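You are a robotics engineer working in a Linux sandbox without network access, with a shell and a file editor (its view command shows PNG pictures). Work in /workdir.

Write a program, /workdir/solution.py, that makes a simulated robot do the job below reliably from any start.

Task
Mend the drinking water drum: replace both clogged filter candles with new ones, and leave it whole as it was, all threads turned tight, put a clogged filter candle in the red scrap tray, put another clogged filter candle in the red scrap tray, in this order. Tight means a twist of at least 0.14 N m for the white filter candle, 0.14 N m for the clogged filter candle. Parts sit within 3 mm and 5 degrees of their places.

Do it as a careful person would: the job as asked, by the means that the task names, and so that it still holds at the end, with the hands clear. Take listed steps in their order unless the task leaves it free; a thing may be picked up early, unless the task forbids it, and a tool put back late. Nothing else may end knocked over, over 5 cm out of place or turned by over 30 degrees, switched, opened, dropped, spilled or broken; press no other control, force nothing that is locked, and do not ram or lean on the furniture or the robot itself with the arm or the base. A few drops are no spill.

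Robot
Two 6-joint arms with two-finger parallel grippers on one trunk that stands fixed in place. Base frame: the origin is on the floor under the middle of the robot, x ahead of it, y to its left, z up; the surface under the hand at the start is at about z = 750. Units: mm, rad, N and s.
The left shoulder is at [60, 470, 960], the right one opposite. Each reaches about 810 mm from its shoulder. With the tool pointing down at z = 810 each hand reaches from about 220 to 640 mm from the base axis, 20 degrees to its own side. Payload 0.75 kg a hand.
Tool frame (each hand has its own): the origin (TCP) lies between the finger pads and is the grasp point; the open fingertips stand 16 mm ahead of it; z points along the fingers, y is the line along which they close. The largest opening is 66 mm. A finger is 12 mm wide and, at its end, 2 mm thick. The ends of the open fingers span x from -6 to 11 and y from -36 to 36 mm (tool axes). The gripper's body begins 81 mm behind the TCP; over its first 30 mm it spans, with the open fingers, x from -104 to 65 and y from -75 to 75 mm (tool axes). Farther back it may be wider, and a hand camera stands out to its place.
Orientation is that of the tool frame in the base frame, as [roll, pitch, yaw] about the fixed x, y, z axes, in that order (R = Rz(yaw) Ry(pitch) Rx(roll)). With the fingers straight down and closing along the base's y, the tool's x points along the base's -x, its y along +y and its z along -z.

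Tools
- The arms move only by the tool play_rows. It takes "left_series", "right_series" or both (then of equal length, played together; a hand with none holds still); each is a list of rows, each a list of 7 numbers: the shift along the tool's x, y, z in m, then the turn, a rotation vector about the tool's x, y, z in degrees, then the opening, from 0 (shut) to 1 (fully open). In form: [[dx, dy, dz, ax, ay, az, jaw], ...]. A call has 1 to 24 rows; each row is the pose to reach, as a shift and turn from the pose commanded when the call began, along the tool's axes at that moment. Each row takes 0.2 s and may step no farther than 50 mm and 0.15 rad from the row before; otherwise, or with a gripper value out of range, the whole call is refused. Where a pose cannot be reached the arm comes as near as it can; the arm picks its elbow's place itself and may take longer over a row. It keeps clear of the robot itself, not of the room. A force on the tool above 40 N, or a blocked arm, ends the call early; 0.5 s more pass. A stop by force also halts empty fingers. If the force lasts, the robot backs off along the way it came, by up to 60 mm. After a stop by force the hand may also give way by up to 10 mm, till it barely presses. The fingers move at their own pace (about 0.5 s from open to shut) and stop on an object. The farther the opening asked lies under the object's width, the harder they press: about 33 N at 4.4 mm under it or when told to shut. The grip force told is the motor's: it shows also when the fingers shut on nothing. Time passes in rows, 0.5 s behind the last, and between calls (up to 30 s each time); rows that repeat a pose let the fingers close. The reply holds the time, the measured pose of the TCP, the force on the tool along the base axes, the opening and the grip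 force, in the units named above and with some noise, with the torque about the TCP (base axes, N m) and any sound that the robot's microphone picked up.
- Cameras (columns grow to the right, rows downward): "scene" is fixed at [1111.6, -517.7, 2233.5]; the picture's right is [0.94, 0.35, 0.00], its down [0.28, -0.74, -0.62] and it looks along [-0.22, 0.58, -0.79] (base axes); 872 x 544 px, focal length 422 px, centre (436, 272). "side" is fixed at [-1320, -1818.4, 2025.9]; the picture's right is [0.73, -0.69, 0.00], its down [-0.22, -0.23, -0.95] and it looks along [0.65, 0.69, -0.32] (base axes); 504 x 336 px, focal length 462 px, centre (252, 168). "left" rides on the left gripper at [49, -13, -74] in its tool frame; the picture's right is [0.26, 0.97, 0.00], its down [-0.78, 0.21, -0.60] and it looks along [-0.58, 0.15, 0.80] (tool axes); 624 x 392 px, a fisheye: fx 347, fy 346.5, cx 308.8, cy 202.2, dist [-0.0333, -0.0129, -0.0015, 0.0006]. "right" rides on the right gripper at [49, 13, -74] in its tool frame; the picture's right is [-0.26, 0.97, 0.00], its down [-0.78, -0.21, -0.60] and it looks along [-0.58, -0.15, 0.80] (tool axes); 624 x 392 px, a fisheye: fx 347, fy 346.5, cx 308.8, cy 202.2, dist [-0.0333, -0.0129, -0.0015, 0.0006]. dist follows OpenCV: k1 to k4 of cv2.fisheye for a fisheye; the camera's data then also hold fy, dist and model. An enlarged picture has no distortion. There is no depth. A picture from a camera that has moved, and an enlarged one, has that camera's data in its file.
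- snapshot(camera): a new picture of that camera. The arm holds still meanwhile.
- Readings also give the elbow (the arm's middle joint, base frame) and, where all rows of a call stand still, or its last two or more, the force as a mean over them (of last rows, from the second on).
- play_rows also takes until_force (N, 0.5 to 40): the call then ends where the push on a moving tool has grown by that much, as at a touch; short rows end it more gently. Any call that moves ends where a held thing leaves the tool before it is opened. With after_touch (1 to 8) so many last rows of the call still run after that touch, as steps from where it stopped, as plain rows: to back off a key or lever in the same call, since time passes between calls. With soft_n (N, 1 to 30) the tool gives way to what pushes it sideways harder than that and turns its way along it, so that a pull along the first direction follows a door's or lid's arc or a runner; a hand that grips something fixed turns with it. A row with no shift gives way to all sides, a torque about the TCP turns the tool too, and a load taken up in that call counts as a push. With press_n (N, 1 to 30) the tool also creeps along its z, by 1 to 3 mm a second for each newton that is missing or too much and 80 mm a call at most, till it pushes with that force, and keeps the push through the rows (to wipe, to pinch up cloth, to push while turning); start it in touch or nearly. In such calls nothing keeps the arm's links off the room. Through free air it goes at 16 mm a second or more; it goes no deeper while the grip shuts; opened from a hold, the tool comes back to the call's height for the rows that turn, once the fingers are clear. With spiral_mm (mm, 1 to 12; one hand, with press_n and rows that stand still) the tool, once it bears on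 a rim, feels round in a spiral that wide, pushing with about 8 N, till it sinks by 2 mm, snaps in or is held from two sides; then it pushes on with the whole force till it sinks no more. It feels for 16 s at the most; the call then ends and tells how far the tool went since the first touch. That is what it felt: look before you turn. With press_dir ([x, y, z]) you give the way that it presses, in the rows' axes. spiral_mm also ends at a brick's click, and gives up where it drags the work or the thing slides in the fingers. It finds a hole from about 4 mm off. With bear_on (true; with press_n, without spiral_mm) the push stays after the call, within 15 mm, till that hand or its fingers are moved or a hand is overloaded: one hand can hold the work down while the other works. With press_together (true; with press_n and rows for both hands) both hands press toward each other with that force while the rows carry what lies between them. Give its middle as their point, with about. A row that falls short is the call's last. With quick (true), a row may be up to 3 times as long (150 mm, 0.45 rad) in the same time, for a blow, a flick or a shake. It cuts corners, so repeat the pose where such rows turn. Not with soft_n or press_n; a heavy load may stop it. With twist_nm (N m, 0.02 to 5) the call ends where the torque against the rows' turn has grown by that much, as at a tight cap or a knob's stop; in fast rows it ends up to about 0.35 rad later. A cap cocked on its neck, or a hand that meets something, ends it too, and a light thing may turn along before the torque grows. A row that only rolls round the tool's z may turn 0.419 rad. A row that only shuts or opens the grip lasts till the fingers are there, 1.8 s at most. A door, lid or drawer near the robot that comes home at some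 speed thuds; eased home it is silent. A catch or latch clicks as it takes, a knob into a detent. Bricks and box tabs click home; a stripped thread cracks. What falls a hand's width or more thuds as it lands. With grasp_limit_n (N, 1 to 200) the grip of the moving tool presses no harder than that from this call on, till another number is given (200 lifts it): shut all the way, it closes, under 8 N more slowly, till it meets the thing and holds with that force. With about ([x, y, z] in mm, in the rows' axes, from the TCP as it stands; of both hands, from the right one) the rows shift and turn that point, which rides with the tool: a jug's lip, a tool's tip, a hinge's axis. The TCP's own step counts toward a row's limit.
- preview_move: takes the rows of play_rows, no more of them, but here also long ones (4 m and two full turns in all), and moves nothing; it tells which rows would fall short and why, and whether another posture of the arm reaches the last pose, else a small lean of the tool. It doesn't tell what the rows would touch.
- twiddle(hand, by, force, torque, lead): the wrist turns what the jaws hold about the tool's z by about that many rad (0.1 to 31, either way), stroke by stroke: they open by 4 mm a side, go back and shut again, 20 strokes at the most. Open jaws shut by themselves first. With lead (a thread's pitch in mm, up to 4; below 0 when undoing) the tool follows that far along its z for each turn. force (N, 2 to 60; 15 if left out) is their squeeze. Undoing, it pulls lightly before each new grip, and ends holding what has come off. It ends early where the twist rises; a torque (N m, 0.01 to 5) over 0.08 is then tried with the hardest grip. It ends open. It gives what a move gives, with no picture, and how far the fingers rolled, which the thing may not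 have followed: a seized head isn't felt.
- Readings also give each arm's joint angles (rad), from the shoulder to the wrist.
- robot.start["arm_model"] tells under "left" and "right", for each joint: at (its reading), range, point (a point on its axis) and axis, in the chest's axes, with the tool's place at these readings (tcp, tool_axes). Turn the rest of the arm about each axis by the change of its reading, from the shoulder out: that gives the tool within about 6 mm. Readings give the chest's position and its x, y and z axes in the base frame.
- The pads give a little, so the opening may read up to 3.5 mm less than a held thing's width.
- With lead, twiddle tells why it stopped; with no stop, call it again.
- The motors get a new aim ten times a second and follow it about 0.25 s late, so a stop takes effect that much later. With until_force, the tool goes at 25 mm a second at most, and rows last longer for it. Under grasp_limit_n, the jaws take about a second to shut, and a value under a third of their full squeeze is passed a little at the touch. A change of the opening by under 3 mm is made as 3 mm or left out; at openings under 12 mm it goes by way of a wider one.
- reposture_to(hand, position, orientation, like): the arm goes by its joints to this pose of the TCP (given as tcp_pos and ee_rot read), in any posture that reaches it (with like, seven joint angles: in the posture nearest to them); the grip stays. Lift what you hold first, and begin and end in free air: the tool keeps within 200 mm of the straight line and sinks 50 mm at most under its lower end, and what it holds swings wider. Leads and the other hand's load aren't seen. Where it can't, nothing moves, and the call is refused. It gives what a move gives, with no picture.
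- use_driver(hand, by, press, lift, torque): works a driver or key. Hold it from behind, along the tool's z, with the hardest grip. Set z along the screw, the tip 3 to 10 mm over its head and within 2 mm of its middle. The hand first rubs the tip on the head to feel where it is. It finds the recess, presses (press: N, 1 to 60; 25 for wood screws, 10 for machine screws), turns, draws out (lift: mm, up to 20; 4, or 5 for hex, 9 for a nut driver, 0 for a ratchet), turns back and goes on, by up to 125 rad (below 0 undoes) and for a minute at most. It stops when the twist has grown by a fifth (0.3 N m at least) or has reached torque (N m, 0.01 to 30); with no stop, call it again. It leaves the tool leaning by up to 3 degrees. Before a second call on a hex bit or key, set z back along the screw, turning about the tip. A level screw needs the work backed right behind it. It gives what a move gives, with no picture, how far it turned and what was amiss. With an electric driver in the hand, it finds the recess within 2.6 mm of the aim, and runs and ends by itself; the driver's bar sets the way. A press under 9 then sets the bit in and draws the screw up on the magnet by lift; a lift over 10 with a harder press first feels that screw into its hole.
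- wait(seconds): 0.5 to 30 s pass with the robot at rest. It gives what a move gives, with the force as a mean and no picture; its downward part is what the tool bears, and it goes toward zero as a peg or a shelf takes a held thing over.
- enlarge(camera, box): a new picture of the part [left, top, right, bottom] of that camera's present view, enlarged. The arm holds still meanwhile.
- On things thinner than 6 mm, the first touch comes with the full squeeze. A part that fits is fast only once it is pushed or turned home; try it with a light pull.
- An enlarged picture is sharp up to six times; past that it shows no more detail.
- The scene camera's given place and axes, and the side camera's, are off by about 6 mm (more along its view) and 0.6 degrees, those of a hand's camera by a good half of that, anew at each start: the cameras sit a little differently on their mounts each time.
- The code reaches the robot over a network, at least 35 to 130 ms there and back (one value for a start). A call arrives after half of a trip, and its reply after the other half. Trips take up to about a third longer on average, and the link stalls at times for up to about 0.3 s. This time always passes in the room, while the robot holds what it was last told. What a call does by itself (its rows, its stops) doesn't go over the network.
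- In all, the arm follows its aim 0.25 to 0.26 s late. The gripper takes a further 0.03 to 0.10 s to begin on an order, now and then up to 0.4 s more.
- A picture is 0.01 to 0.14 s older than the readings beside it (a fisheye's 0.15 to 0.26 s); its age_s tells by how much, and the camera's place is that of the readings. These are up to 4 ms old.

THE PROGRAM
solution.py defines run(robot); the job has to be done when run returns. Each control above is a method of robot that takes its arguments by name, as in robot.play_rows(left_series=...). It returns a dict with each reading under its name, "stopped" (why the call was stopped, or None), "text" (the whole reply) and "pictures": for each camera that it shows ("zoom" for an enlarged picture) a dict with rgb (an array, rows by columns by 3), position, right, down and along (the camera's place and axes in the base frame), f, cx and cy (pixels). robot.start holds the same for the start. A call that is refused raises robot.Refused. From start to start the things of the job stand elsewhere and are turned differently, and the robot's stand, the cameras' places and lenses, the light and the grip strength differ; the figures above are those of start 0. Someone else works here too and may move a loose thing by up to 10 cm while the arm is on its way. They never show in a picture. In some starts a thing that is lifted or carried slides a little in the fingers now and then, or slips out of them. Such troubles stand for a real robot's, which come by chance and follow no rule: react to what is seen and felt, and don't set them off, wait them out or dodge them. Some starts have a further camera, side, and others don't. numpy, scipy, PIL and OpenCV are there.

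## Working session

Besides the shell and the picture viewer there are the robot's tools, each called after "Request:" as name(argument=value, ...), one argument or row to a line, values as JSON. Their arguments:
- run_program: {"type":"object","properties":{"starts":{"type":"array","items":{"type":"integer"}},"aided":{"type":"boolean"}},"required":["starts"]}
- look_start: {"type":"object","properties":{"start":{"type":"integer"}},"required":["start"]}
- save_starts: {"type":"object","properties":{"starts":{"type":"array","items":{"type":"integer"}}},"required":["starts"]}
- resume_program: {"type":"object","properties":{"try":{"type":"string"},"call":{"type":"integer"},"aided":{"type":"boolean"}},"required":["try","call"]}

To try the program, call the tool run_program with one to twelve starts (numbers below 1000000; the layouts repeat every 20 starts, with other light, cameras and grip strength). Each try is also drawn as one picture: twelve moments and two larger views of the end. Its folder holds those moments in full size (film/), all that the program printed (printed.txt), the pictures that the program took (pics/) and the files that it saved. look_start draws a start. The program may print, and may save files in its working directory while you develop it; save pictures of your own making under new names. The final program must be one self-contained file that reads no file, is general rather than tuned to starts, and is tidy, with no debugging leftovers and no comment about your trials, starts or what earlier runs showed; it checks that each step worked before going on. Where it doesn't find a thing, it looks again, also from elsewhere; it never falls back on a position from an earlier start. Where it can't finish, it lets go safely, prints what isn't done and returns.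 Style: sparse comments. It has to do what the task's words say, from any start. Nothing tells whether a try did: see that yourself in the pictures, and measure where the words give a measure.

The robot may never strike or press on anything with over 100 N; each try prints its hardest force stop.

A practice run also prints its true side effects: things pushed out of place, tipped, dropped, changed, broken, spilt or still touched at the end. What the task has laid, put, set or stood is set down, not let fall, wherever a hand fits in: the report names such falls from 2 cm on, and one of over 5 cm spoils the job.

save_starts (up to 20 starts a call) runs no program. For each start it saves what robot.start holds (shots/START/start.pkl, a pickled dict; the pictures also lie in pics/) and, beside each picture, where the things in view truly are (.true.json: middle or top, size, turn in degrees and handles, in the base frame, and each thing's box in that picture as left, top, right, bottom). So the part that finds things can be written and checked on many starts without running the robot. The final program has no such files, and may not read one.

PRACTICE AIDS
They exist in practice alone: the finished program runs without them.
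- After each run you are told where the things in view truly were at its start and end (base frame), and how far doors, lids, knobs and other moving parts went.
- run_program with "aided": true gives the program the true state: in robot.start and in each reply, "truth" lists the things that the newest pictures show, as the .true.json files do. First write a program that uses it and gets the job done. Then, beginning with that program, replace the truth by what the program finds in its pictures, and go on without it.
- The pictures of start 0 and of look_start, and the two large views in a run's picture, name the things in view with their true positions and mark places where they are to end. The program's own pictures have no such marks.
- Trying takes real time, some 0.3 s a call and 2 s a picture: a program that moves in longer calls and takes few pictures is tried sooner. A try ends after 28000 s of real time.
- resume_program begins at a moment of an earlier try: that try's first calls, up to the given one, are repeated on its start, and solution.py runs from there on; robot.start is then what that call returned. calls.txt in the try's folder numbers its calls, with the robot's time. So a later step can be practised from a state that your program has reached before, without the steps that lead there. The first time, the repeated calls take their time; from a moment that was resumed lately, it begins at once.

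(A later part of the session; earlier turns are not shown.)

```bash
cd /workdir && cat src/m7.py src/m8.py && cat w/v.py w/fake.py w/g.py w/big.py w/t16.py
```

```text
def frame(p,z,x):
    z=unit(z); x=unit(x-(x@z)*z); return pose(p,np.c_[x,np.cross(z,x),z])
def grasp(C,depth,slant): return C@pose(depth*Z,rot(slant*Y))
KNOWN={(480,350):([2.32,.79,-1.24,-5.19,1.01,.1],[1.53,1.01,-.79,-4.44,.21,.88]),(530,250):([-1.57,.68,-1.09,3.17,1.41,2.76],[.24,1.2,-2.85,-1.48,3.61,-.33])}
def main(robot):
    L=Arm(robot,'left'); R=Arm(robot,'right'); ARMS.update(left=L,right=R)
    D=thing(robot.start,'drum lid')[0]*[1,1,0]+BOARD*Z
    L.offset,R.offset=rad(KNOWN[tuple(D[:2].astype(int))])
    room=Room(L,R); drum=Drum(pose(D,rot(np.pi/2*Z))); lid=Lid(pose(D+150*Z)); tray=Tray(pose(D+[43,-485,0]))
    whites=[Candle(pose(D+[-95,y,131],downward(0)),True) for y in (-535,-445)]
    room.things+=[drum,lid,tray,*whites,Block(pose(D),(-130,-570,0),(-60,-410,16)),Block(pose(D+[219,0,0],rot(rad(30)*Y)),(0,-416,-200),(200,4,305))]
    def snap(a,*n):
        r=robot.snapshot(camera=a.side); tell(r,*n); say('   T',a.T[:3,3],a.T[:3,2],'lag',np.degrees(a.raw-a.command), 'held',apply(a.T@a.hold,63.5*Z) if a.held else ''); return r
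    def mv(a,T,**k):
        a.move(T,**k); d=gap(a.T,T); say('   err',d[:3],np.degrees(d[3:]))
    def take(a,th): a.grip(0); a.held=th; a.hold=inv(a.T)@th.T
    def drop(a,jaw=1.0):
        a.held.T=a.T@a.hold; a.press(0); a.grip(jaw); a.held=None
    if D[0]==480:
        park=D+[170,170,0]
        A=downward(L.azimuth((D+park)/2),rad(25)); K=backed(pose(D+187*Z,A),9); P=shifted(K,park-D)
        room.go(L,L.postures(shifted(K,70*Z))[0]); snap(L,'lid'); mv(L,shifted(K,30*Z),within=1); mv(L,K,step=10,within=1); L.grip(0); snap(L,'lid')
        mv(L,shifted(K,30*Z),step=10); mv(L,shifted(P,30*Z)); mv(L,shifted(P,-135*Z)); mv(L,shifted(P,-158*Z),step=6,learn=False); L.press(0); L.grip(1); snap(L,'lid'); mv(L,shifted(P,-110*Z)); lid.T=pose(park)
        A=downward(L.azimuth(D)); room.go(L,L.postures(pose(D+261*Z+70*A[:,0],A))[0]); r=snap(L,'clog','r drum')
        def far(r): return min(thing(r,'clogged filter candle'),key=lambda p:p[1])
        c=far(r); az=L.azimuth(c); G=pose(c+(63.5-24)*Z,downward(az,0,2.9))
        room.go(L,L.postures(shifted(G,65*Z))[0]); mv(L,shifted(G,45*Z),within=1); snap(L,'clog'); mv(L,G,step=12,within=1); L.grip(0); snap(L,'clog','r drum')
        L.press(12); snap(L,'clog','r drum')
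        for k in range(8): L.roll(L.command[5]+0.03); say('   roll lag',np.degrees(L.raw[5]-L.command[5]),L.twist)
        snap(L,'clog','r drum'); L.roll(2.95); L.press(0)
        for k in range(5):
            L.grip(1); snap(L,'clog','r drum'); L.roll(-2.95); L.grip(0); L.roll(2.95)
        L.grip(1); L.read(robot.wait(seconds=2)); snap(L,'clog','r drum'); zoom(robot,c,130); L.roll(0); r=snap(L,'clog','r drum'); c=far(r)
        G=pose(c+(63.5-24)*Z,downward(az)); mv(L,G,within=1); cand=Candle(pose(c+63.5*Z,downward(az)),False); take(L,cand); snap(L,'clog')
        mv(L,shifted(G,16*Z),step=8); snap(L,'clog','r drum')
        if L.width<40: return
        for d in ((-30,16),(-45,40)):
            mv(L,shifted(G,d[0]*heading(az)+d[1]*Z)); snap(L,'clog','r drum')
        zoom(robot,c-30*Z,100)
        def sock(r):
            o=[o for o in r['truth'] if o['name']=='filter drum']
            if o: drum.T=pose(np.array(o[0]['centre'])*[1,1,0]+BOARD*Z,rot(rad(o[0]['yaw']+180)*Z))
            return drum.socket(0)
        for off in (6,4,2.5,0):
            H=shifted(G,16*Z); mv(L,H,within=1); r=snap(L,'clog','r drum'); s=sock(r); c=far(r)
            H[:2,3]=L.T[:2,3]+s[:2]+[off,0]-c[:2]; mv(L,H,within=1); snap(L,'clog','r drum')
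            mv(L,shifted(H,-22*Z),step=5,learn=False); r=snap(L,'clog','r drum'); say('OFF',off,far(r),sock(r))
            if off: mv(L,H,step=8,learn=False)
        L.press(6); L.roll(-2.95); snap(L,'clog','r drum')
        for k in range(3):
            L.press(0); L.grip(1); snap(L,'clog','r drum'); L.roll(2.95); L.grip(0); L.press(6); L.roll(-2.95)
        for k in range(3):
            L.press(0); L.grip(1); snap(L,'clog','r drum'); L.roll(2.95); L.grip(0); L.press(12)
            r=L.roll(-2.95,step=0.06,twist_nm=0.08); snap(L,'clog','r drum')
            if r['stopped']: break
        for k in range(14):
            L.roll(L.command[5]-0.03); say('   roll lag',np.degrees(L.raw[5]-L.command[5]),L.twist)
            if k%4==3: snap(L,'clog','r drum')
        L.roll(L.raw[5]); L.press(0); L.grip(1); L.held=None; r=snap(L,'clog','r drum'); mv(L,shifted(L.T,70*Z))
        A=downward(L.azimuth(D)); room.go(L,L.postures(pose(D+261*Z+70*A[:,0],A))[0]); sock(snap(L,'clog','r drum'))
        room.go(L,L.postures(shifted(P,-90*Z))[0]); p=thing(snap(L,'lid'),'drum lid')[0]*[1,1,0]+BOARD*Z
        P=shifted(K,p-D); mv(L,shifted(P,-120*Z),within=1); mv(L,shifted(P,-150*Z),step=10,within=1); L.grip(0); snap(L,'lid'); mv(L,shifted(P,30*Z))
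        K=shifted(K,drum.p-D); mv(L,shifted(K,30*Z))
        for off in (5,3,1.5):
            H=shifted(K,16*Z); mv(L,H,within=1); r=snap(L,'lid','r drum'); sock(r)
            H[:2,3]=L.T[:2,3]+drum.p[:2]+[off,0]-thing(r,'drum lid')[0][:2]; mv(L,H,within=1); snap(L,'lid','r drum')
            mv(L,shifted(H,-22*Z),step=5,learn=False); snap(L,'lid','r drum'); say('OFF',off)
            if off>2: mv(L,H,step=8,learn=False)
        L.press(0); L.grip(1); mv(L,shifted(K,70*Z)); snap(L,'lid','r drum'); zoom(robot,D+150*Z,130)
        return
    SL=rad(60); DEEP=70
    def near(r,name,p): return min(thing(r,name),key=lambda c:norm(c-p))
    def meet(giver,taker,depth,slant):
        best=np.inf,None; th=giver.held
        for x,y,z,lean,az in itertools.product((-80,-40),(-280,-245,-210),(110,150),(30,40),(-60,-75,-90)):
            C=backed(pose(D+[x,y,z],downward(rad(az),rad(lean))),63); Gg=C@inv(giver.hold); Gt=grasp(C,depth,slant)
            a,qg=room.rate(giver,[Gg,backed(Gg,70)],[taker]); b,qt=room.rate(taker,[backed(Gt,65),Gt],[giver])
            if a+b+z/100<best[0]: best=a+b+z/100,(C,qg,qt,(x,y,z,lean,az))
        C,qg,qt,o=best[1]; say('meet',best[0],o,qg,qt)
        room.go(giver,qg); mv(giver,C@inv(giver.hold),within=2); snap(giver,'white')
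        room.go(taker,qt); C=giver.T@giver.hold; r=snap(taker,'white'); e=near(r,'white filter candle',apply(C,63.5*Z))-apply(C,63.5*Z); say('   off',e)
        C=shifted(C,e); th.T=C; G=grasp(C,depth,slant); mv(taker,backed(G,45),within=1.5); snap(taker,'white'); mv(taker,G,step=12,within=1); snap(taker,'white'); zoom(robot,C[:3,3],120)
        take(taker,th); snap(taker,'white'); giver.grip(1); giver.held=None; snap(taker,'white'); mv(giver,backed(giver.T,70),step=15); snap(taker,'white')
        room.go(giver,np.r_[0.5,-0.4,1.4,0,1.5,0])
    def lay(a,options):
        q,poses=room.choose(a,[(c,[shifted(C@inv(a.hold),h*Z) for h in (70,0)]) for c,C in options]); say('lay',q,poses[1])
        room.go(a,q); snap(a,'white'); G=poses[1]; mv(a,shifted(G,15*Z),within=2); snap(a,'white'); mv(a,shifted(G,-8*Z),step=6,learn=False); snap(a,'white'); drop(a,0.87); snap(a,'white'); mv(a,backed(a.T,60),step=15); snap(a,'white'); a.jaw=1.0
    room.go(L,np.r_[0.5,-0.4,1.4,0,1.5,0])
    w=whites[0]; opts=[]
    for az in range(0,121,10):
        C=frame(w.T[:3,3],-Z,heading(rad(az))); G=grasp(C,DEEP,SL); opts.append((0,[backed(G,70),G,shifted(G,60*Z)]))
    q,poses=room.choose(R,opts,[w]); say('holder',q,poses[1]); G=poses[1]; w.T=G@inv(grasp(np.eye(4),DEEP,SL))
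    room.go(R,q); snap(R,'white'); mv(R,backed(G,45),within=1.5); snap(R,'white'); mv(R,G,step=12,within=1); zoom(robot,G[:3,3],120); take(R,w); snap(R,'white'); mv(R,poses[2],step=12); snap(R,'white')
    meet(R,L,24,0); L.read(robot.wait(seconds=10)); snap(L,'white')
    A=downward(L.azimuth(D+[-60,-245,0]),rad(10)); room.go(L,L.postures(pose(D+[-80,-200,190],A))[0]); snap(L,'white')
    meet(L,R,DEEP,SL)
    lay(R,[(abs(az)/30+abs(y+300)/30,backed(frame(D+[x,y,25],heading(rad(az)),-Z),63)) for x in (-50,0) for y in (-320,-300,-280) for az in (0,20,40)])
    for k in range(3):
        R.read(robot.wait(seconds=8)); r=snap(R,'white')
    say([o for o in r['truth'] if 'white' in o['name']])
    c=near(r,'white filter candle',apply(w.T,63.5*Z)); a=unit(w.T[:3,2]*[1,1,0]); w.T=backed(frame(c,a,-Z),63.5); G=grasp(w.T,DEEP,rad(65))
    mv(R,backed(G,45),within=1.5); snap(R,'white'); mv(R,backed(G,2),step=12,within=1); take(R,w); snap(R,'white'); mv(R,shifted(G,70*Z)); snap(R,'white')
    lay(R,[(abs(y-45)/10,backed(frame(tray.T[:3,3]+[x,y,29],heading(rad(az)),-Z),63)) for x in (-5,0,5) for y in (35,45,55) for az in (0,10,20)])
    R.read(robot.wait(seconds=8)); snap(R,'white')
def main(robot):
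    room=Room(robot); L,R=room.arms; ARMS.update(left=L,right=R)
    D=thing(robot.start,'drum lid') or [thing(robot.start,'red scrap tray')[0]+[-43,485,0]]
    D=D[0]*[1,1,0]+BOARD*Z
    room.things+=[Lid(pose(D+150*Z)),Tray(pose(D+[43,-485,0])),*[Candle(pose(D+[-95,y,131],downward(0)),True) for y in (-535,-445)],Block(pose(D+[219,0,0],rot(rad(30)*Y)),(0,-416,-200),(200,4,305))]
    rng=np.random.default_rng(int(D[0]+D[1]))
    def visit(a,options):
        for T in options:
            qs=[q for q in a.postures(T,0.12) if abs(q[4])>0.3 and a.chain.stretch(T)>15 and room.gaps(a,q).min()>45]
            if qs:
                q=qs[rng.integers(len(qs))]
                try: room.go(a,q); a.look(); return
                except Trouble as e: say('trouble',e)
        say('no view')
    for a,s,own,far in ((L,1,D+160*Z,D+[0,-485,50]),(R,-1,D+[-10,-485,50],D+160*Z)):
        P=np.array([470,250*s,850.]); visit(a,[a.aim(P,420,downward(a.azimuth(P),rad(25)))])
        for k in range(9):
            visit(a,(a.aim(own,rng.uniform(200,300)+(s<0)*50,downward(rng.uniform(-np.pi,np.pi),rad(rng.uniform(5,50)),rng.uniform(-np.pi,np.pi))) for _ in range(400)))
        for k in range(2):
            visit(a,(a.aim(far,rng.uniform(330,430),downward(a.azimuth(far)+rng.uniform(-.6,.6),rad(rng.uniform(30,55)),rng.uniform(-1,1))) for _ in range(400)))
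        room.go(a,np.r_[0.5,-0.4,1.4,0,1.5,0])
import sys,time
from lib import *
for f in ('kin','things','vision'): exec(open(f'/workdir/src/{f}.py').read())
np.set_printoptions(precision=2,suppress=True,linewidth=200)
def camT(p): return pose(p['position'],Rotation.from_matrix(np.c_[p['right'],p['down'],p['along']]).as_matrix())
def fingers(width):
    h=width/2
    P=np.array([(6,0,17),(-6,0,17),(6,3,17),(-6,3,17),(14,34,-25),(18,45,-50),(-16,0,-60),(20,0,-60),(20,60,-70),(-16,0,-81)],float)
    return [(P+[0,h,0])*[1,s,1] for s in (1,-1)]
KNOWN={8:dict(left=([2.32,.79,-1.24,-5.19,1.01,.1],(2.37,.49,.1)),right=([1.53,1.01,-.79,-4.44,.21,.88],(-3.64,1.15,-1.65))),
2:dict(left=([-1.57,.68,-1.09,3.17,1.41,2.76],(-3.42,.52,-.29)),right=([.24,1.2,-2.85,-1.48,3.61,-.33],(-2.22,-.45,1.42)))}
class Run:
    def __init__(s,name):
        s.start,s.LOG=pickle.load(open(f'/workdir/runs/{name}/log.pkl','rb')); s.k=int(name.split('start')[1])
        s.c={k:Chain(s.start,k) for k in ('left','right')}
        s.M={k:inv(c.fk(np.array(s.start[k+'_joint angles'])[c.live]))@camT(s.start['pictures'][k]) for k,c in s.c.items()}
    def view(s,n,others=()):
        e=s.LOG[n-1]; side=e['kw']['camera']; p=e['r']['pictures'][side]; a=e['arms'][side]; c=s.c[side]
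        raw=min(c.ik(camT(p)@inv(s.M[side])),key=lambda q:abs(q-a['raw']).max())
        T=c.fk(raw+a['slack']+rad(KNOWN[s.k][side][0])); v=View(p,T@shifted(s.M[side],KNOWN[s.k][side][1]),[apply(T,f) for f in fingers(a['width'])],others)
        v.tool=T; v.truth=e['r']['truth']; v.n=n; v.arm=a; v.raw=raw; return v
def show(v,fits,sc=1,txt=''):
    im=v.lens['rgb'].copy(); im[v.open==0]=(im[v.open==0]*0.7+[0,0,50]).astype(np.uint8)
    im=cv2.resize(im,None,fx=sc,fy=sc,interpolation=cv2.INTER_CUBIC if sc>1 else cv2.INTER_AREA)
    for f in fits:
        if not len(f.hits): continue
        for u,h in zip(v.pixels(f.points),f.hits): cv2.circle(im,tuple(np.rint(((u+.5)*sc-.5)*16).astype(int)),int(16*max(1,sc*.8)),(0,255,0) if h>.5 else (255,0,255),-1,cv2.LINE_AA,4)
    cv2.putText(im,f"{getattr(v,'n','')} "+' '.join(f'{f.support:.2f}' for f in fits)+txt,(5,18),0,0.55,(255,255,0),2); return im
def cen(v,name): return [np.array(o['centre']) for o in v.truth if name in o['name']]
from scipy.spatial import cKDTree
def fit_shape(c,D,setp,p,sig,spread,iters=7,prior=None):
    p=np.array(p,float); sig=np.array(sig,float)
    for it in range(iters):
        setp(p); H=np.diag(1/sig**2)*.1; g=np.zeros(len(p)); F=[]
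        for d in D:
            v=d[0]; f=v.match(c,d[1],spread); F.append(f)
            if f.support<0.3: continue
            P,S,t=v.outline(c,f.T); cl,pl=v.edges(P,S,t,10); k=(cl*np.exp(-pl**2/18)).argmax(1); i=np.arange(len(P)); res=pl[i,k]; w=cl[i,k]/(1+(res/(2.5 if it<3 else 1))**2)**2
            N=S/np.sum(S**2,1,keepdims=True); J=np.c_[N,np.cross(P-f.T[:3,3],N)]
            def sd(pp):
                setp(pp); rows=moved(f.T,c.outline(apply(inv(f.T),v.eye))); 
                j=cKDTree(rows[:,:3]).query(P)[1]; return np.sum((rows[j,:3]-P)*N,1)
            b=sd(p); K=np.array([(sd(p+e*.02)-b)/.02 for e in np.eye(len(p))]).T; K[abs(K)>15]=0; setp(p)
            A=J.T*w@J+np.diag([1e-3]*3+[10]*3); B=J.T*w@K
            H+=K.T*w@K-B.T@np.linalg.solve(A,B); g+=K.T@(w*res)-B.T@np.linalg.solve(A,J.T@(w*res))
        p=p+np.linalg.solve(H,g); print(p,np.sqrt(np.diag(np.linalg.inv(H))),np.mean([f.support for f in F]).round(3))
    return F
def old(k):
    s,LOG=pickle.load(open(f'/workdir/runs/005_start{k}/log.pkl','rb')); out=[]
    for n,e in enumerate(LOG):
        if e['tag']!='snap': continue
        side=e['side']; c=Chain(s,side); M=inv(c.fk(np.array(s[side+'_joint angles'])[c.live]))@camT(s['pictures'][side]); p=e['r']['pictures'][side]
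        q=np.array(e['q']); q=q[c.live] if len(q)==7 else q
        raw=min(c.ik(camT(p)@inv(M)),key=lambda a:abs(a-q).max()); T=c.fk(raw+rad(KNOWN[k][side][0]))
        v=View(p,T@shifted(M,KNOWN[k][side][1]),[apply(T,f) for f in fingers(66)]); v.n=f'{k}{side[0]}{n}'; v.raw=raw; v.tool=T; out.append(v)
    return out
for f in ('arm','room','survey'): exec(open(f'/workdir/src/{f}.py').read())
def replay(name):
    "room and all hand views of a run, as Arm.look builds them (with zero errors unless logged)"
    start,LOG=pickle.load(open(f'/workdir/runs/{name}/log.pkl','rb'))
    class Rb: pass
    Rb.start=start; room=Room(Rb); views=[]
    for e in LOG:
        if e['name']=='snapshot' and e['kw']['camera'] in ('left','right'):
            side=e['kw']['camera']; a=room.arms[side=='right']; st=e['arms'][side]
            a.raw,a.slack,a.width=st['raw'],st['slack'],st['width']; a.correct(st.get('error',np.zeros(15))); Rb.snapshot=lambda camera: e['r']
            v=a.look(); v.n=e['n']; v.truth=e['r'].get('truth',[]); v.raw=a.raw; v.state=st; v.entry=e; views.append(v)
    return room,views
DS={0:(430,250),1:(430,150),2:(530,250),4:(430,250),5:(480,350),7:(430,350),8:(480,350),9:(430,250),10:(530,150),11:(480,200),12:(530,300),19:(530,350)}
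def truths(k):
    D=np.r_[DS[k],759.]
    return [Lid(pose(D+150*Z)),Tray(pose(D+[43,-485,0])),*[Candle(pose(D+[-95,y,131],downward(0)),True) for y in (-535,-445)]]
# kinematic stand-in for the robot, to catch plain errors before a real try
import pickle,numpy as np,json,glob
from scipy.spatial.transform import Rotation
class Fake:
    class Refused(Exception): pass
    def __init__(s,n,g):
        s.start=pickle.load(open(f'/workdir/shots/{n}/start.pkl','rb')); s.g=g; s.t=0
        th={}
        for f in glob.glob(f'/workdir/shots/{n}/pics/*.true.json'):
            for o in json.load(open(f))['things']: th[o['name'],str(o.get('centre'))]=o
        s.truth=list(th.values()); D=[o for o in s.truth if o['name']=='drum lid'][0]['centre']
        s.truth+=[dict(name='clogged filter candle',centre=[D[0],D[1]+y,849],yaw=0,tilt=0) for y in (-50,50)]
        s.start['truth']=s.truth
        s.c={k:g['Chain'](s.start,k) for k in ('left','right')}; s.q={k:np.array(s.start[k+'_joint angles'])[s.c[k].live] for k in s.c}; s.w=dict(left=66,right=66)
    def reply(s):
        r=dict(stopped=None,text='',t=round(s.t,1),truth=s.truth,pictures={})
        for k in s.c:
            q=np.zeros(7); q[s.c[k].live]=s.q[k]
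            r.update({k+'_joint angles':list(q),k+'_tcp_pos':list(s.c[k].fk(s.q[k])[:3,3].round(1).tolist()),k+'_force':[0,0,0],k+'_ft_torque':[0,0,0],k+'_gripper_width':s.w[k]})
        return r
    def play_rows(s,left_series=None,right_series=None,**kw):
        k='left' if left_series else 'right'; rows=left_series or right_series; T0=s.c[k].fk(s.q[k]); last=np.eye(4); assert len(rows)<=24
        for r in rows:
            D=s.g['pose'](np.array(r[:3])*1000,s.g['rot'](np.radians(r[3:6]))); d=s.g['gap'](last,D); last=D
            assert np.linalg.norm(d[:3])<=50 and np.linalg.norm(d[3:])<=(0.419 if np.linalg.norm(d[:5])<1e-6 else 0.15),d
            s.q[k]=min(s.c[k].ik(T0@D),key=lambda q:abs(q-s.q[k]).max())
        s.w[k]=max(46,66*rows[-1][6]); s.t+=0.2*len(rows)+0.6
        return s.reply()
    def reposture_to(s,hand,position,orientation,like):
        q=np.array(like)[s.c[hand].live]; s.t+=0.8+abs(q-s.q[hand]).max()/1.4; s.q[hand]=q; return s.reply()
    def snapshot(s,camera):
        p=dict(s.start['pictures'][camera]); c=s.c[camera]
        T=s.c[camera].fk(s.q[camera])@s.g['inv'](c.fk(np.array(s.start[camera+'_joint angles'])[c.live]))@s.g['camera_pose'](p)
        p.update(position=T[:3,3],right=T[:3,0],down=T[:3,1],along=T[:3,2]); return dict(s.reply(),pictures={camera:p})
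    def enlarge(s,**k): return s.reply()
    def wait(s,seconds): s.t+=seconds; return s.reply()
if __name__=='__main__':
    import sys
    g={}; exec(open('/workdir/solution.py').read(),g); g['run'](Fake(int(sys.argv[1]),g))
import sys
from lib import *
d=glob.glob(f'../runs/{sys.argv[1]}*')[0]
s,LOG=pickle.load(open(d+'/log.pkl','rb'))
sc=float(sys.argv[3]); want=[int(a) for a in sys.argv[4:]]
T=[]
for e in LOG:
    if e['r'].get('pictures') and (not want or e['n'] in want):
        for c,p in e['r']['pictures'].items():
            im=p['rgb']; k=sc*624/im.shape[1]
            im=cv2.resize(im,None,fx=k,fy=k,interpolation=cv2.INTER_AREA if k<1 else cv2.INTER_CUBIC); cv2.putText(im,f"{e['n']}{c[0]}",(5,18),0,0.6,(0,255,0),2); T.append(im)
grid(T,int(sys.argv[2]),'o.png')
import sys
from lib import *
d=glob.glob(f'../runs/{sys.argv[1]}*')[0]
s,LOG=pickle.load(open(d+'/log.pkl','rb'))
T=[]
for a in sys.argv[3:]:
    n,x0,y0,x1,y1=map(int,a.split(','))
    im=list(LOG[n-1]['r']['pictures'].values())[0]['rgb'][y0:y1,x0:x1]; k=600/max(im.shape[:2])
    T.append(cv2.resize(im,None,fx=k,fy=k,interpolation=cv2.INTER_CUBIC))
grid(T,int(sys.argv[2]),'o.png')
from v import *
for k in map(int,sys.argv[1:]):
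    room,views=replay(f'012_start{k}'); T=truths(k); lid,tray,*wh=T; fits=[]; t0=time.time(); ims=[]
    for v in views:
        v.others=T; F=[]
        for t in T:
            if len(v.outline(t,t.T)[0])<25: continue
            f=v.find(t,[shifted(t.T,h*Z) for h in (-15,0,15)],40 if t in wh else 60)
            if f: F.append(f[0])
        fits+=F; ims.append(show(v,F,0.5))
    t1=time.time(); r=calibrate(room.arms,fits); print(k,'t',round(t1-t0),round(time.time()-t1),len(fits),'chi',np.median(r).round(1),(r>30).sum())
    for it in range(2):
        fits=[f for v in views for t in T for f in [v.match(t,t.T,loose(3,0.7))] if f.sure]
        r=calibrate(room.arms,fits); print('  ',len(fits),'chi',np.median(r).round(1),(r>30).sum(),[(t.p-u.p).round(1).tolist() for t,u in zip(T,truths(k))])
    for a in room.arms: print('  ',np.degrees(a.error[:6]),a.error[6:9],np.degrees(a.error[9:]))
    pickle.dump([a.error for a in room.arms],open(f'err{k}.pkl','wb'))
grid(ims,6,'o.png')
```

View /workdir/start0/pics/000_scene.png

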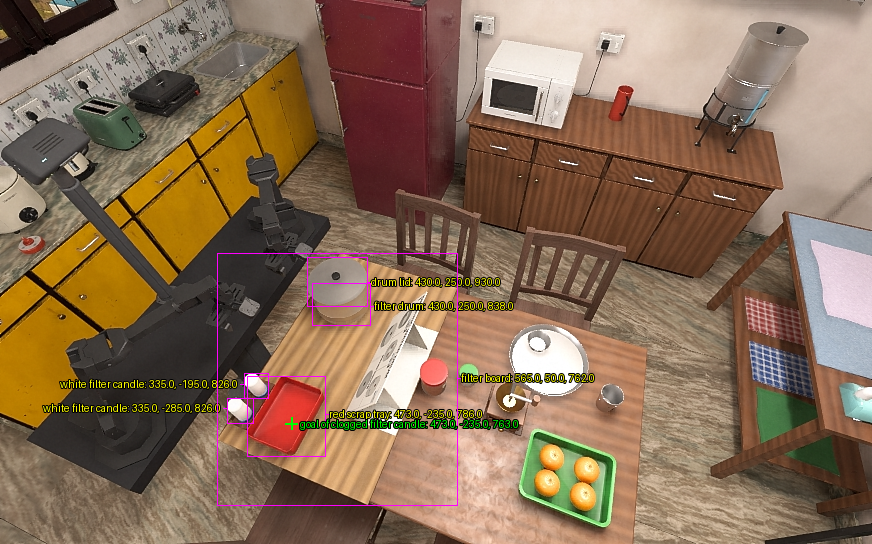

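```bash
cd /workdir && ls runs runs/011_start2 runs/011_start8 && cat w/t17.py w/t18.py w/t19.py w/t20.py w/t21.py
```

```text
runs:
002_start6
003_start0
004_start2
004_start8
005_start2
005_start8
006_start8
007_start8
008_start8
009_start6
010_start8
011_start2
011_start8
012_start0
012_start1
012_start10
012_start11
012_start12
012_start19
012_start2
012_start4
012_start5
012_start7
012_start8
012_start9

runs/011_start2:
calls.txt
film
film.png
log.pkl
log.txt
pics
printed.txt
solution.py

runs/011_start8:
calls.txt
film
film.png
log.pkl
log.txt
pics
printed.txt
solution.py
from v import *
out={}
for k in DS:
    room,views=replay(f'012_start{k}'); T=truths(k); E=pickle.load(open(f'err{k}.pkl','rb'))
    for a,e in zip(room.arms,E): a.error=e
    for v in views: v.T=v.arm.camera(v.joints,v.arm.error); v.others=T
    for it in range(3):
        fits=[f for v in views for t in T for f in [v.match(t,t.T,loose(4,1.5) if it==0 else loose(4,1.2))] if f.support>0.6 and len(f.hits)>40]
        if it<2: r=calibrate(room.arms,fits)
    prev={}
    rows=[]
    for v in views:
        rows.append(dict(side=v.arm.side,raw=v.raw,slack=v.state['slack'],n=v.n,cmd=v.state['command'],T=v.T,fits=[(T.index(f.thing),f.T,f.information) for f in fits if f.view is v]))
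    out[k]=dict(rows=rows,err=[a.error for a in room.arms],chains=[a.chain.__dict__ for a in room.arms],mounts=[a.mount for a in room.arms])
pickle.dump(out,open('cal.pkl','wb'))
from v import *
C=pickle.load(open('cal.pkl','rb'))
def skew(v): return np.cross(np.eye(3),v).T
rows=[]
for ki,(k,d) in enumerate(C.items()):
    T=truths(k)
    for r in d['rows']:
        s=int(r['side']=='right'); c=Chain.__new__(Chain); c.__dict__=d['chains'][s]; err=d['err'][s]; M=d['mounts'][s]
        def cam(e,c=c): return c.fk(r['raw']+r['slack']+e[:6])@nudged(M,e[6:])
        E=cam(err); Jc=np.array([gap(E,cam(err+1e-5*u))/1e-5 for u in np.eye(12)]).T
        Jl=[]
        for i in range(3):
            c2=Chain.__new__(Chain); c2.__dict__=dict(c.__dict__); c2.links=tuple(np.array(c.links)+np.eye(3)[i]); Jl.append(gap(E,cam(err,c2)))
        el,wr,tl=c.frames(r['raw']+err[:6]); h=heading(bearing(wr[:3,3]-c.shoulder))
        Ls=[];bs=[];Ss=[];Zs=[]
        for ti,FT,I in r['fits']:
            th=T[ti]; FT=E@inv(r['T'])@FT; mid=pose(th.MIDDLE); R=np.kron(np.eye(2),(E@inv(r['T']))[:3,:3]); I=R@I@R.T
            g=gap(th.T@mid,FT@mid)
            if ti!=1: g[3:]=np.cross(th.T[:3,2],FT[:3,2])
            lev=np.eye(6); u=(FT@mid)[:3,3]-E[:3,3]; lev[:3,3:]=-skew(u)
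            N=loose(.4,.1); I=I@np.linalg.inv(np.eye(6)+N@N@I); w,V=np.linalg.eigh((I+I.T)/2); W=np.sqrt(np.maximum(w,0))[:,None]*V.T
            S=np.zeros((6,6)); S[:3,min(ti,2)]=u; S[2,3+min(ti,2)]=-1
            Ls.append(W@lev); bs.append(W@g); Ss.append(W@S)
        if Ls: rows.append(dict(k=k,ki=ki,s=s,L=np.vstack(Ls),b=np.concatenate(bs),S=np.vstack(Ss),Jc=Jc,Jl=np.array(Jl).T,err=err,raw=r['raw'],slack=r['slack'],lag=r['raw']-r['cmd'],el=el,wr=wr,tl=tl,h=h,c=c,n=r['n']))
def feats(r):
    "joint-space features: name -> 6-vector"
    sg=r['c'].sign; h=r['h']; el,wr,tl=r['el'],r['wr'],r['tl']; F={}; e=np.eye(6); sh=r['c'].shoulder
    for j in (0,3,5): F[f'slack{j}']=e[j]*r['slack'][j]
    for j in range(6): F[f'sgn{j}']=e[j]*np.sign(r['lag'][j]-rad([0,1.1,.25,0,.07,0])[j])*rad(1)
    u=rad(1)/300
    F['s_el']=e[1]*u*((el[:3,3]-sh)@h); F['s_fore']=e[1]*u*((wr[:3,3]-el[:3,3])@h); F['s_hand']=e[1]*u*((tl[:3,3]-wr[:3,3])@h)
    F['e_fore']=e[2]*u*((wr[:3,3]-el[:3,3])@h); F['e_hand']=e[2]*u*((tl[:3,3]-wr[:3,3])@h)
    com=apply(tl,[-10,0,-110])-wr[:3,3]; tq=np.cross(com,-Z)/90
    t3=tq@el[:3,2]*sg[3]; t4=tq@wr[:3,1]*sg[4]
    F['t3']=e[3]*rad(1)*t3; F['t4']=e[4]*rad(1)*t4; F['t3s']=e[3]*rad(1)*np.tanh(t3*8); F['t4s']=e[4]*rad(1)*np.tanh(t4*8)
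    for j in range(6):
        F[f'gain{j}']=e[j]*rad(1)*r['raw'][j]
    return F
def solve(names,own=(),links=0,noise=rad([.1,.1,.1,.15,.15,.2]),pr=True):
    n=len(names); m=12+len(own)+3*(links>0); N=24*m+6+n; H=np.zeros((N,N)); g=np.zeros(N); blocks=[]; ll=0
    P=np.r_[np.tile(np.r_[Arm.ERROR[:12],[.4]*len(own),[links]*3*(links>0)],24),[.03]*3,[3]*3,[2]*n]; x0=np.zeros(N)
    for r in rows:
        F=feats(r); i=(r['ki']*2+r['s'])*m; A=np.zeros((len(r['b']),N)); LJ=r['L']@r['Jc']
        A[:,i:i+12]=LJ; x0[i:i+12]=r['err']
        for a,o in enumerate(own): A[:,i+12+a]=LJ[:,:6]@F[o]
        if links: A[:,i+m-3:i+m]=r['L']@r['Jl']
        A[:,24*m:24*m+6]=r['S']
        for a,o in enumerate(names): A[:,24*m+6+a]=LJ[:,:6]@F[o]
        G=LJ[:,:6]*noise; Wi=np.linalg.inv(np.eye(len(G))+G@G.T); blocks.append((A,r['b'],Wi,G))
    x=np.zeros(N)
    for it in range(5):
        H=np.diag(1/P**2); g=(x0+x)/P**2; chi=[]
        for A,b,Wi,G in blocks:
            res=b+A@x; c=res@Wi@res; chi.append(c); w=1/(1+c/(25 if it else 500)); nz=np.flatnonzero(abs(A).sum(0)); a=A[:,nz]; H[np.ix_(nz,nz)]+=w*a.T@Wi@a; g[nz]+=w*a.T@Wi@res
        x=x-np.linalg.solve(H,g)
    sd=np.sqrt(np.diag(np.linalg.inv(H))); chi=np.array(chi); cost=np.sum(25*np.log(1+chi/25))+np.sum(((x+x0)/P)**2)+np.linalg.slogdet(H*np.outer(P,P))[1]
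    dq=np.array([-np.degrees(noise*(G.T@Wi@(b+A@x))) for A,b,Wi,G in blocks])
    print('cost',cost.round(),'med',np.median(chi).round(1),'scale%',x[24*m:24*m+3]*100,'z',x[24*m+3:24*m+6],'dq rms',dq.std(0))
    if pr: print('   ',{o:(round(x[24*m+6+a],2),round(sd[24*m+6+a],2)) for a,o in enumerate(names)})
    return (x+x0)[:24*m].reshape(24,m),dq,chi
if __name__=='__main__':
    al=list(feats(rows[0]))
    solve([]); solve(al[:3]); solve(al[:9]); solve(al[:3]+al[9:14]); solve(al[:18]); solve(al)
    solve(al[:18],links=1,pr=0); solve(al[:18],own=al[:3],pr=0); solve(al[:18],own=al[18:],pr=0); solve(al[:18],own=['s_el','e_fore'],pr=0)
from t18 import *
def extra(r):
    "camera twist (at the eye) for per-arm geometry faults: name -> (6-vector, prior)"
    F={}; E=(r['tl'])[:3,3]; c=r['c']; eye=apply(r['tl'],[49,13*c.sign[0],-74]); el,wr,tl=r['el'],r['wr'],r['tl']
    def turn(a,p): return np.r_[np.cross(a,eye-p),a]*rad(.3)
    def sh(a): return np.r_[a,0,0,0]*2.
    for n,a in zip('xyz',np.eye(3)): F['b'+n]=sh(a)
    F['tx']=turn(X,c.shoulder); F['ty']=turn(Y,c.shoulder)
    for i in range(3): F[f'l{i}']=r['Jl'][:,i]*2
    h=r['h']; up=unit(el[:3,3]-c.shoulder)
    F['rad']=sh(h); F['tan']=sh(np.cross(Z,h)); F['shtilt']=turn(h,c.shoulder)
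    F['eltw']=turn(up,c.shoulder); F['eltilt']=turn(np.cross(up,el[:3,1]),el[:3,3]); F['elx']=sh(el[:3,0]); F['foryaw']=turn(el[:3,0],el[:3,3])
    F['wy']=sh(wr[:3,1]); F['wx']=sh(wr[:3,0]); F['wtilt']=turn(wr[:3,0],wr[:3,3])
    f=feats(r)
    for o in f: F[o]=r['Jc'][:,:6]@f[o]*.4
    return F
for r in rows: r['X']=extra(r); r['F']=feats(r)
def solve2(names,own,noise=rad([.1,.1,.1,.15,.15,.2]),pr=False):
    n=len(names); m=12+len(own); N=24*m+6+n; blocks=[]
    P=np.r_[np.tile(np.r_[Arm.ERROR[:12],[1]*len(own)],24),[.03]*3,[3]*3,[2]*n]; x0=np.zeros(N)
    for r in rows:
        i=(r['ki']*2+r['s'])*m; LJ=r['L']@r['Jc']; x0[i:i+12]=r['err']
        A=np.column_stack([LJ]+[r['L']@r['X'][o] for o in own]+[r['S']]+[LJ[:,:6]@r['F'][o] for o in names]); nz=np.r_[i:i+m,24*m:N]
        G=LJ[:,:6]*noise; Wi=np.linalg.inv(np.eye(len(G))+G@G.T); blocks.append((A,nz,r['b'],Wi,G))
    x=np.zeros(N)
    for it in range(4):
        H=np.diag(1/P**2); g=(x0+x)/P**2; chi=[]
        for A,nz,b,Wi,G in blocks:
            res=b+A@x[nz]; c=res@Wi@res; chi.append(c); w=1/(1+c/(25 if it else 500)); H[np.ix_(nz,nz)]+=w*A.T@Wi@A; g[nz]+=w*A.T@Wi@res
        x=x-np.linalg.solve(H,g)
    chi=np.array(chi); cost=np.sum(25*np.log(1+chi/25))+np.sum(((x+x0)/P)**2)+np.linalg.slogdet(H*np.outer(P,P))[1]-sum(np.linalg.slogdet(b[3])[1] for b in blocks)
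    dq=np.array([-np.degrees(noise*(G.T@Wi@(b+A@x[nz]))) for A,nz,b,Wi,G in blocks])
    if pr: print(own,'cost',cost.round(),'med',np.median(chi).round(1),'scale%',x[24*m:24*m+3]*100,'z',x[24*m+3:24*m+6],'dq rms',dq.std(0),dict(zip(names,x[24*m+6:].round(2).tolist())))
    return cost,(x+x0)[:24*m].reshape(24,m),dq
if __name__=='__main__':
    names=['slack0','slack3','slack5']; own=[]; solve2(names,own,pr=1)
    for it in range(7):
        c={o:solve2(names,own+[o])[0] for o in rows[0]['X'] if o not in own}; b=sorted(c,key=c.get); print([(o,int(c[o])) for o in b[:5]]); own.append(b[0])
    c,x,dq=solve2(names,own,pr=1); print(np.c_[np.degrees(x[:,:6]),x[:,6:9],x[:,12:]])
from v import *
C=pickle.load(open('cal.pkl','rb'))
room,_=replay('012_start10'); L,R=room.arms
# TCP error of the offsets alone at typical postures
import t19
c,x,dq=t19.solve2(['slack0','slack3','slack5'],['bx','by','bz'])
for P in ([300,300,850],[450,250,850],[400,400,900],[300,150,1057],[550,250,850]):
    E=[]
    for i,e in enumerate(x):
        a=room.arms[i%2]; p=np.array(P)*[1,1-2*(i%2),1.]; q=a.postures(pose(p,downward(a.azimuth(p))))[0]; d=gap(a.chain.fk(q),a.chain.fk(q+e[:6]))[:3]; h=heading(a.azimuth(p)); E.append([d@h,d@np.cross(Z,h),d[2]])
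    print(P,np.std(E,0))
print(np.degrees(x[:,:6]).std(0),x[:,6:9].std(0),np.degrees(x[:,9:12]).std(0),x[:,12:].std(0)*2)
def J(a,q,cam=True):
    f=(lambda e:a.camera(q,e)) if cam else (lambda e:a.chain.fk(q+e[:6]))
    E=f(np.zeros(15)); return E,np.array([gap(E,f(1e-4*u))/1e-4 for u in np.eye(15)]).T
def info(a,q,p):
    E,j=J(a,q); lev=np.eye(6); lev[:3,3:]=np.cross(np.eye(3),p-E[:3,3]); A=np.c_[lev@j*Arm.ERROR,np.eye(6)@loose(100,.1,.7,20)]
    G=lev@j[:,:6]*rad([.1,.08,.06,.1,.15,.2]); N=loose(.6,.3,1.,.5 if a is R else 50); return A.T@np.linalg.solve(G@G.T+N@N,A)
for k in (10,7,19,1):
  T=truths(k); room.things=room.things[:3]+T+[Block(pose(np.r_[DS[k],759]+[219,0,0],rot(rad(30)*Y)),(0,-416,-200),(200,4,305))]
  for a,p in ((L,T[0].p+10*Z),(R,T[1].p+[-50,0,50])):
    (R if a is L else L).raw=np.r_[0.2,-0.6,1.4,0,1.5,0]
    rng=np.random.default_rng(0); O=[]
    for _ in range(1200):
        G=a.aim(p,rng.uniform(210,320),downward(rng.uniform(-np.pi,np.pi),rng.uniform(0,.8),rng.uniform(-np.pi,np.pi)))
        O+=[q for q in a.postures(G,.15) if q[4]>.4 and abs(q[3])<1.6 and a.chain.stretch(G)>15 and room.gaps(a,q).min()>55]
    O=O[:80]; I=[info(a,q,p) for q in O]
    for mode in 'gm':
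        H=np.eye(21); S=[]; out=[]
        for n in range(8):
            if mode=='g': i=np.argmax([np.linalg.slogdet(H+m)[1] for m in I])
            else: i=np.argmax([min([norm((q-s)*[2,2,2,1,1.5,.6]) for s in S] or [-abs(q[3])-abs(q[5])]) for q in O])
            S.append(O[i]); H=H+I[i]; Cv=np.linalg.inv(H)[:15,:15]*np.outer(Arm.ERROR,Arm.ERROR)
            if n in (3,5,7):
                q=a.postures(pose(p*[1,1,0]+[-40,0,888],downward(a.azimuth(p))))[0]; j=J(a,q,False)[1]; j2=J(a,np.r_[.6,.3,1.3,1.2,1,0],False)[1]
                out.append(f'{np.degrees(np.sqrt(np.diag(j@Cv@j.T))[3:5]).max():.2f} {np.degrees(np.sqrt(np.diag(j2@Cv@j2.T))[3:5]).max():.2f} {np.sqrt(np.diag(Cv))[6:9].round(1)}')
        print(k,a.side,len(O),mode,' | '.join(out))
from v import *
P=[]
for n in range(20):
    for f in glob.glob(f'/workdir/shots/{n}/pics/*scene.true.json'):
        o=[o for o in json.load(open(f))['things'] if o['name']=='drum lid'][0]['centre']; P.append((n,int(o[0]),int(o[1]),int(np.hypot(o[0]-60,o[1]-520))))
print(P)
E=pickle.load(open('err8.pkl','rb'))[0]; KNOWN[8]['left']=(np.degrees(E[:6]),E[6:9])
r=Run('011_start8')
for n in (2,13,20,196,207,214,217,219,225,228,230,234,239,241,245):
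    v=r.view(n); o=[o for o in v.truth if o['name']=='drum lid'][0]; T=pose(np.array(o['centre'])-21.2*Z); f=v.match(Lid(T),T,loose(5,3)); d=[o['centre'] for o in v.truth if o['name']=='filter drum']
    print(n,round(f.support,2),o['centre'],o['tilt'],d,'err',apply(f.T,21.2*Z)-o['centre'],'tilt',np.degrees(f.T[:2,2]),'hold',apply(inv(v.tool)@f.T,37*Z),np.degrees((inv(v.tool)@f.T)[:2,2]),'tcp',v.tool[:3,3],np.degrees(v.arm['slack'][[0,3,5]]))
```

```bash
cd /workdir && cut -c1-210 runs/011_start8/log.txt | sed -n 1,75p
```

```text
#1 t1.9 repo l 0  [473.1, 356.9, 1022.1] q [ 0.28 -0.03  1.79 -0.04  0.95  0.29] F [1.6, -1.8, 7.1] M [-0.05, 0.34, 0.02] w 65.9
#2 snapshot left 
   truth [('drum', [480, 350, 930], -90, 0)]
   T [ 475.9   351.21 1024.39] [ 0.42 -0.03 -0.91] lag [ 0.11  0.1  -0.24  0.25  0.35 -0.18] held 
#3 t3.1 play l 3  [472.4, 353.4, 983.9] q [ 0.29  0.    1.89 -0.05  0.83  0.34] F [2.2, 0.1, 6.7] M [0.05, 0.36, -0.02] w 65.9
#4 t4.1 play l 2  [473.2, 353.8, 982.0] q [ 0.29  0.01  1.89 -0.06  0.81  0.35] F [2.0, 0.2, 8.2] M [0.06, 0.36, 0.01] w 65.9
#5 t5.1 play l 2  [472.6, 352.2, 982.0] q [ 0.3   0.01  1.89 -0.05  0.82  0.33] F [-12.6, 4.7, -4.1] M [-0.06, -0.32, 0.02] w 65.9
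#6 t6.0 play l 2  [474.4, 357.6, 982.7] q [ 0.29  0.01  1.89 -0.06  0.82  0.32] F [15.2, -5.6, 1.4] M [-0.01, 0.3, 0.05] w 65.9
   err [-0.6  -0.13 -0.5 ] [-0.17  0.08  0.31]
#7 t7.6 play l 5  [473.7, 359.1, 951.5] q [ 0.28  0.04  1.95 -0.07  0.72  0.37] F [2.8, -0.6, 6.5] M [0.03, 0.36, 0.04] w 65.9
#8 t8.6 play l 2  [472.7, 355.0, 951.0] q [ 0.3   0.04  1.96 -0.08  0.72  0.36] F [15.2, -3.5, 0.7] M [0.02, 0.38, 0.11] w 65.9
#9 t9.6 play l 2  [473.5, 357.8, 954.7] q [ 0.28  0.04  1.96 -0.07  0.72  0.33] F [3.3, -1.9, -7.7] M [-0.02, -0.26, -0.05] w 65.9
#10 t10.5 play l 2  [472.9, 356.4, 953.9] q [ 0.29  0.04  1.95 -0.07  0.73  0.37] F [-12.4, 6.2, -3.5] M [-0.18, -0.28, 0.06] w 65.9
#11 t11.5 play l 2  [472.8, 354.4, 952.8] q [ 0.3   0.04  1.95 -0.07  0.72  0.37] F [3.9, 0.5, 7.1] M [0.1, 0.31, 0.02] w 65.9
   err [ 0.2   1.2  -0.58] [ 0.23  0.15 -0.13]
#12 t12.7 play l 2  [472.3, 353.4, 952.3] q [ 0.3   0.04  1.96 -0.08  0.72  0.39] F [-3.1, 0.3, 3.5] M [-0.14, -0.21, 0.06] w 31.1
#13 snapshot left 
   truth [('drum', [480, 349, 930], -90, 0)]
   T [475.43 348.88 953.3 ] [ 0.42 -0.03 -0.91] lag [-0.06  0.14 -0.04 -0.01  0.18  0.52] held 
#14 t14.3 play l 5  [473.0, 355.5, 978.4] q [ 0.29  0.01  1.89 -0.06  0.82  0.33] F [0.0, -1.4, -11.8] M [-0.09, -0.29, -0.01] w 31.1
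   err [0.34 0.87 3.55] [-0.28 -0.42  0.08]
#15 t17.1 play l 11  [644.5, 530.1, 981.0] q [-0.15  0.54  1.12  0.18  1.05 -0.21] F [-24.5, -4.5, -7.1] M [0.08, -0.24, 0.08] w 31.1
   err [-0.28  0.21  6.91] [-0.09 -0.64 -0.08]
#16 t19.3 play l 8  [642.9, 537.3, 825.0] q [-0.16  0.7   1.38  0.22  0.63 -0.29] F [4.8, 0.8, 4.3] M [-0.02, 0.37, -0.11] w 30.8
   err [ 0.37 -2.67 -2.8 ] [-0.05 -0.22  0.15]
#17 t21.1 play l 6  [645.5, 532.6, 803.5] q [-0.15  0.74  1.39  0.23  0.57 -0.29] F [7.9, 2.6, 8.7] M [-0.35, 0.37, -0.22] w 31.1
   err [-0.92  0.01 -2.5 ] [ 0.19  0.3  -0.3 ]
#18 t22.1 play l 2  [646.5, 531.7, 803.9] q [-0.15  0.74  1.39  0.23  0.56 -0.28] F [0.2, 1.3, -0.4] M [-0.23, 0.02, 0.0] w 31.1
#19 t23.2 play l 2  [647.0, 531.6, 804.2] q [-0.14  0.74  1.39  0.23  0.56 -0.28] F [5.3, 2.3, -0.4] M [-0.01, 0.32, -0.08] w 65.9
#20 snapshot left 
   truth [('drum', [653, 521, 780], -90, 0)]
   T [649.06 518.97 799.32] [ 0.44 -0.03 -0.9 ] lag [-0.02  1.37  0.28 -0.26  0.19  0.22] held 
#21 t24.5 play l 3  [644.3, 532.8, 842.8] q [-0.15  0.68  1.36  0.2   0.67 -0.24] F [-2.4, 0.4, -8.9] M [0.02, -0.3, 0.04] w 65.9
   err [-0.29  0.57  5.31] [-0.28 -0.38  0.17]
#22 t25.9 repo l 0  [539.8, 421.8, 1041.5] q [ 0.05  0.13  1.53  0.15  1.04 -0.12] F [17.7, -0.1, 2.8] M [-0.05, -0.33, 0.04] w 65.9
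#23 t27.1 repo l 0  [410.0, 366.4, 1021.1] q [0.24 0.01 1.69 0.09 1.42 0.01] F [15.6, -3.5, 2.1] M [-0.14, -0.25, 0.0] w 65.9
#24 snapshot left 
   truth [('clog', [480, 400, 849], -90, 0), ('clog', [480, 300, 849], -90, 0), ('filt', [480, 350, 838], -90, 0)]
   T [ 413.58  369.92 1021.52] [ 0.01 -0.   -1.  ] lag [-0.39  1.99 -0.06  0.26 -0.68 -0.32] held 
#25 t30.2 repo l 0  [479.6, 298.7, 954.9] q [ 0.35  0.34  1.46  0.08  1.31 -2.91] F [-13.5, 5.1, -1.4] M [0.06, 0.3, -0.02] w 65.9
#26 t31.2 play l 2  [480.2, 304.4, 935.1] q [ 0.34  0.36  1.5   0.1   1.27 -2.92] F [4.0, -1.0, 6.1] M [0.17, 0.3, -0.03] w 65.9
#27 t32.2 play l 2  [477.7, 301.5, 932.5] q [ 0.35  0.36  1.51  0.09  1.26 -2.89] F [16.7, -5.1, 2.1] M [0.05, 0.33, -0.03] w 65.9
#28 t33.2 play l 2  [475.9, 298.9, 932.9] q [ 0.35  0.36  1.51  0.09  1.27 -2.88] F [7.8, -1.5, -5.5] M [-0.03, -0.34, -0.01] w 65.9
#29 t34.1 play l 2  [477.4, 301.4, 936.4] q [ 0.34  0.36  1.5   0.09  1.28 -2.91] F [-3.1, 1.0, -9.4] M [-0.05, -0.35, 0.05] w 65.9
#30 t35.1 play l 2  [478.4, 303.6, 934.0] q [ 0.34  0.36  1.5   0.1   1.27 -2.92] F [19.3, -7.1, 0.6] M [0.17, 0.26, 0.0] w 65.9
   err [ 0.06 -0.31  0.23] [ 0.09 -0.11 -0.02]
#31 snapshot left 
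   truth [('clog', [480, 400, 849], -90, 0), ('clog', [480, 300, 849], -90, 0)]
   T [479.94 300.31 933.27] [-0. -0. -1.] lag [ 0.14  2.29 -0.1   0.07  0.2   0.15] held 
#32 t36.8 play l 5  [478.5, 301.9, 890.8] q [ 0.35  0.41  1.58  0.09  1.13 -2.9 ] F [4.7, -1.3, 6.2] M [0.06, 0.31, -0.05] w 65.9
#33 t37.8 play l 2  [475.5, 302.4, 886.7] q [ 0.35  0.41  1.58  0.09  1.15 -2.88] F [-15.1, 6.2, -0.2] M [-0.15, -0.27, 0.06] w 65.9
#34 t38.7 play l 2  [476.5, 300.6, 888.5] q [ 0.35  0.41  1.58  0.09  1.14 -2.92] F [-1.2, 0.1, -7.9] M [0.15, 0.19, -0.05] w 65.9
#35 t39.7 play l 2  [477.7, 299.4, 889.7] q [ 0.35  0.41  1.58  0.1   1.14 -2.9 ] F [-1.7, 1.3, -7.0] M [0.16, 0.3, -0.1] w 65.9
   err [0.37 0.51 0.21] [ 0.09 -0.11  0.14]
#36 t41.4 play l 2  [478.4, 299.2, 890.5] q [ 0.35  0.41  1.58  0.1   1.14 -2.89] F [-5.5, 2.8, -6.3] M [-0.31, -0.34, 0.04] w 45.6
#37 snapshot left 
   truth [('clog', [480, 399, 849], -90, 0), ('clog', [480, 299, 849], -90, 0), ('filt', [480, 349, 838], -90, 0)]
   T [480.78 299.03 888.84] [ 0. -0. -1.] lag [-0.14  2.32  0.92  0.03 -0.12 -0.29] held 
#38 t42.4 play l 2  [478.6, 298.9, 889.4] q [ 0.35  0.41  1.58  0.09  1.14 -2.89] F [10.8, -3.2, 22.1] M [0.33, 0.41, -0.1] w 45.6
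#39 snapshot left 
   truth [('clog', [480, 399, 849], -90, 0), ('clog', [480, 299, 849], -90, 0), ('filt', [480, 349, 838], -90, 0)]
   T [480.81 298.04 888.84] [ 0. -0. -1.] lag [-0.02 -1.29 -0.72 -0.09 -0.24 -0.29] held 
#40 t43.3 play l 1  [478.7, 298.9, 889.3] q [ 0.35  0.41  1.58  0.09  1.13 -2.88] F [13.1, -4.6, 25.1] M [0.39, 0.41, -0.42] w 45.6
   roll lag -1.3239935476964084 0.420096359476238
#41 t44.0 play l 1  [478.6, 298.9, 889.3] q [ 0.35  0.41  1.58  0.09  1.13 -2.85] F [3.7, -1.2, 20.2] M [-0.03, -0.21, -0.37] w 45.6
   roll lag -1.0948104296440535 0.370720825646617
#42 t44.8 play l 1  [478.6, 298.8, 889.4] q [ 0.35  0.41  1.58  0.09  1.13 -2.82] F [-4.2, 2.5, 17.8] M [-0.24, -0.49, -0.37] w 45.6
   roll lag -1.323993547696383 0.3709088706254806
#43 t45.6 play l 1  [478.6, 298.7, 889.4] q [ 0.35  0.41  1.58  0.09  1.13 -2.78] F [-3.2, 2.0, 16.8] M [-0.26, -0.44, -0.32] w 45.6
   roll lag -0.8656273115916986 0.32061158482985647
#44 t46.4 play l 1  [478.6, 298.7, 889.4] q [ 0.35  0.41  1.58  0.09  1.13 -2.76] F [-4.1, 1.9, 16.3] M [-0.28, -0.48, -0.3] w 45.6
   roll lag -0.9802188706178506 0.30069158489797576
#45 t47.1 play l 1  [478.5, 298.7, 889.4] q [ 0.35  0.41  1.58  0.09  1.14 -2.73] F [-5.2, 2.7, 14.4] M [-0.33, -0.67, -0.27] w 45.6
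   roll lag -0.9802188706178506 0.2713534232085191
#46 t48.1 play l 1  [478.5, 298.7, 889.4] q [ 0.35  0.41  1.58  0.09  1.14 -2.7 ] F [-6.9, 3.4, 13.6] M [-0.32, -0.67, -0.28] w 45.6
```

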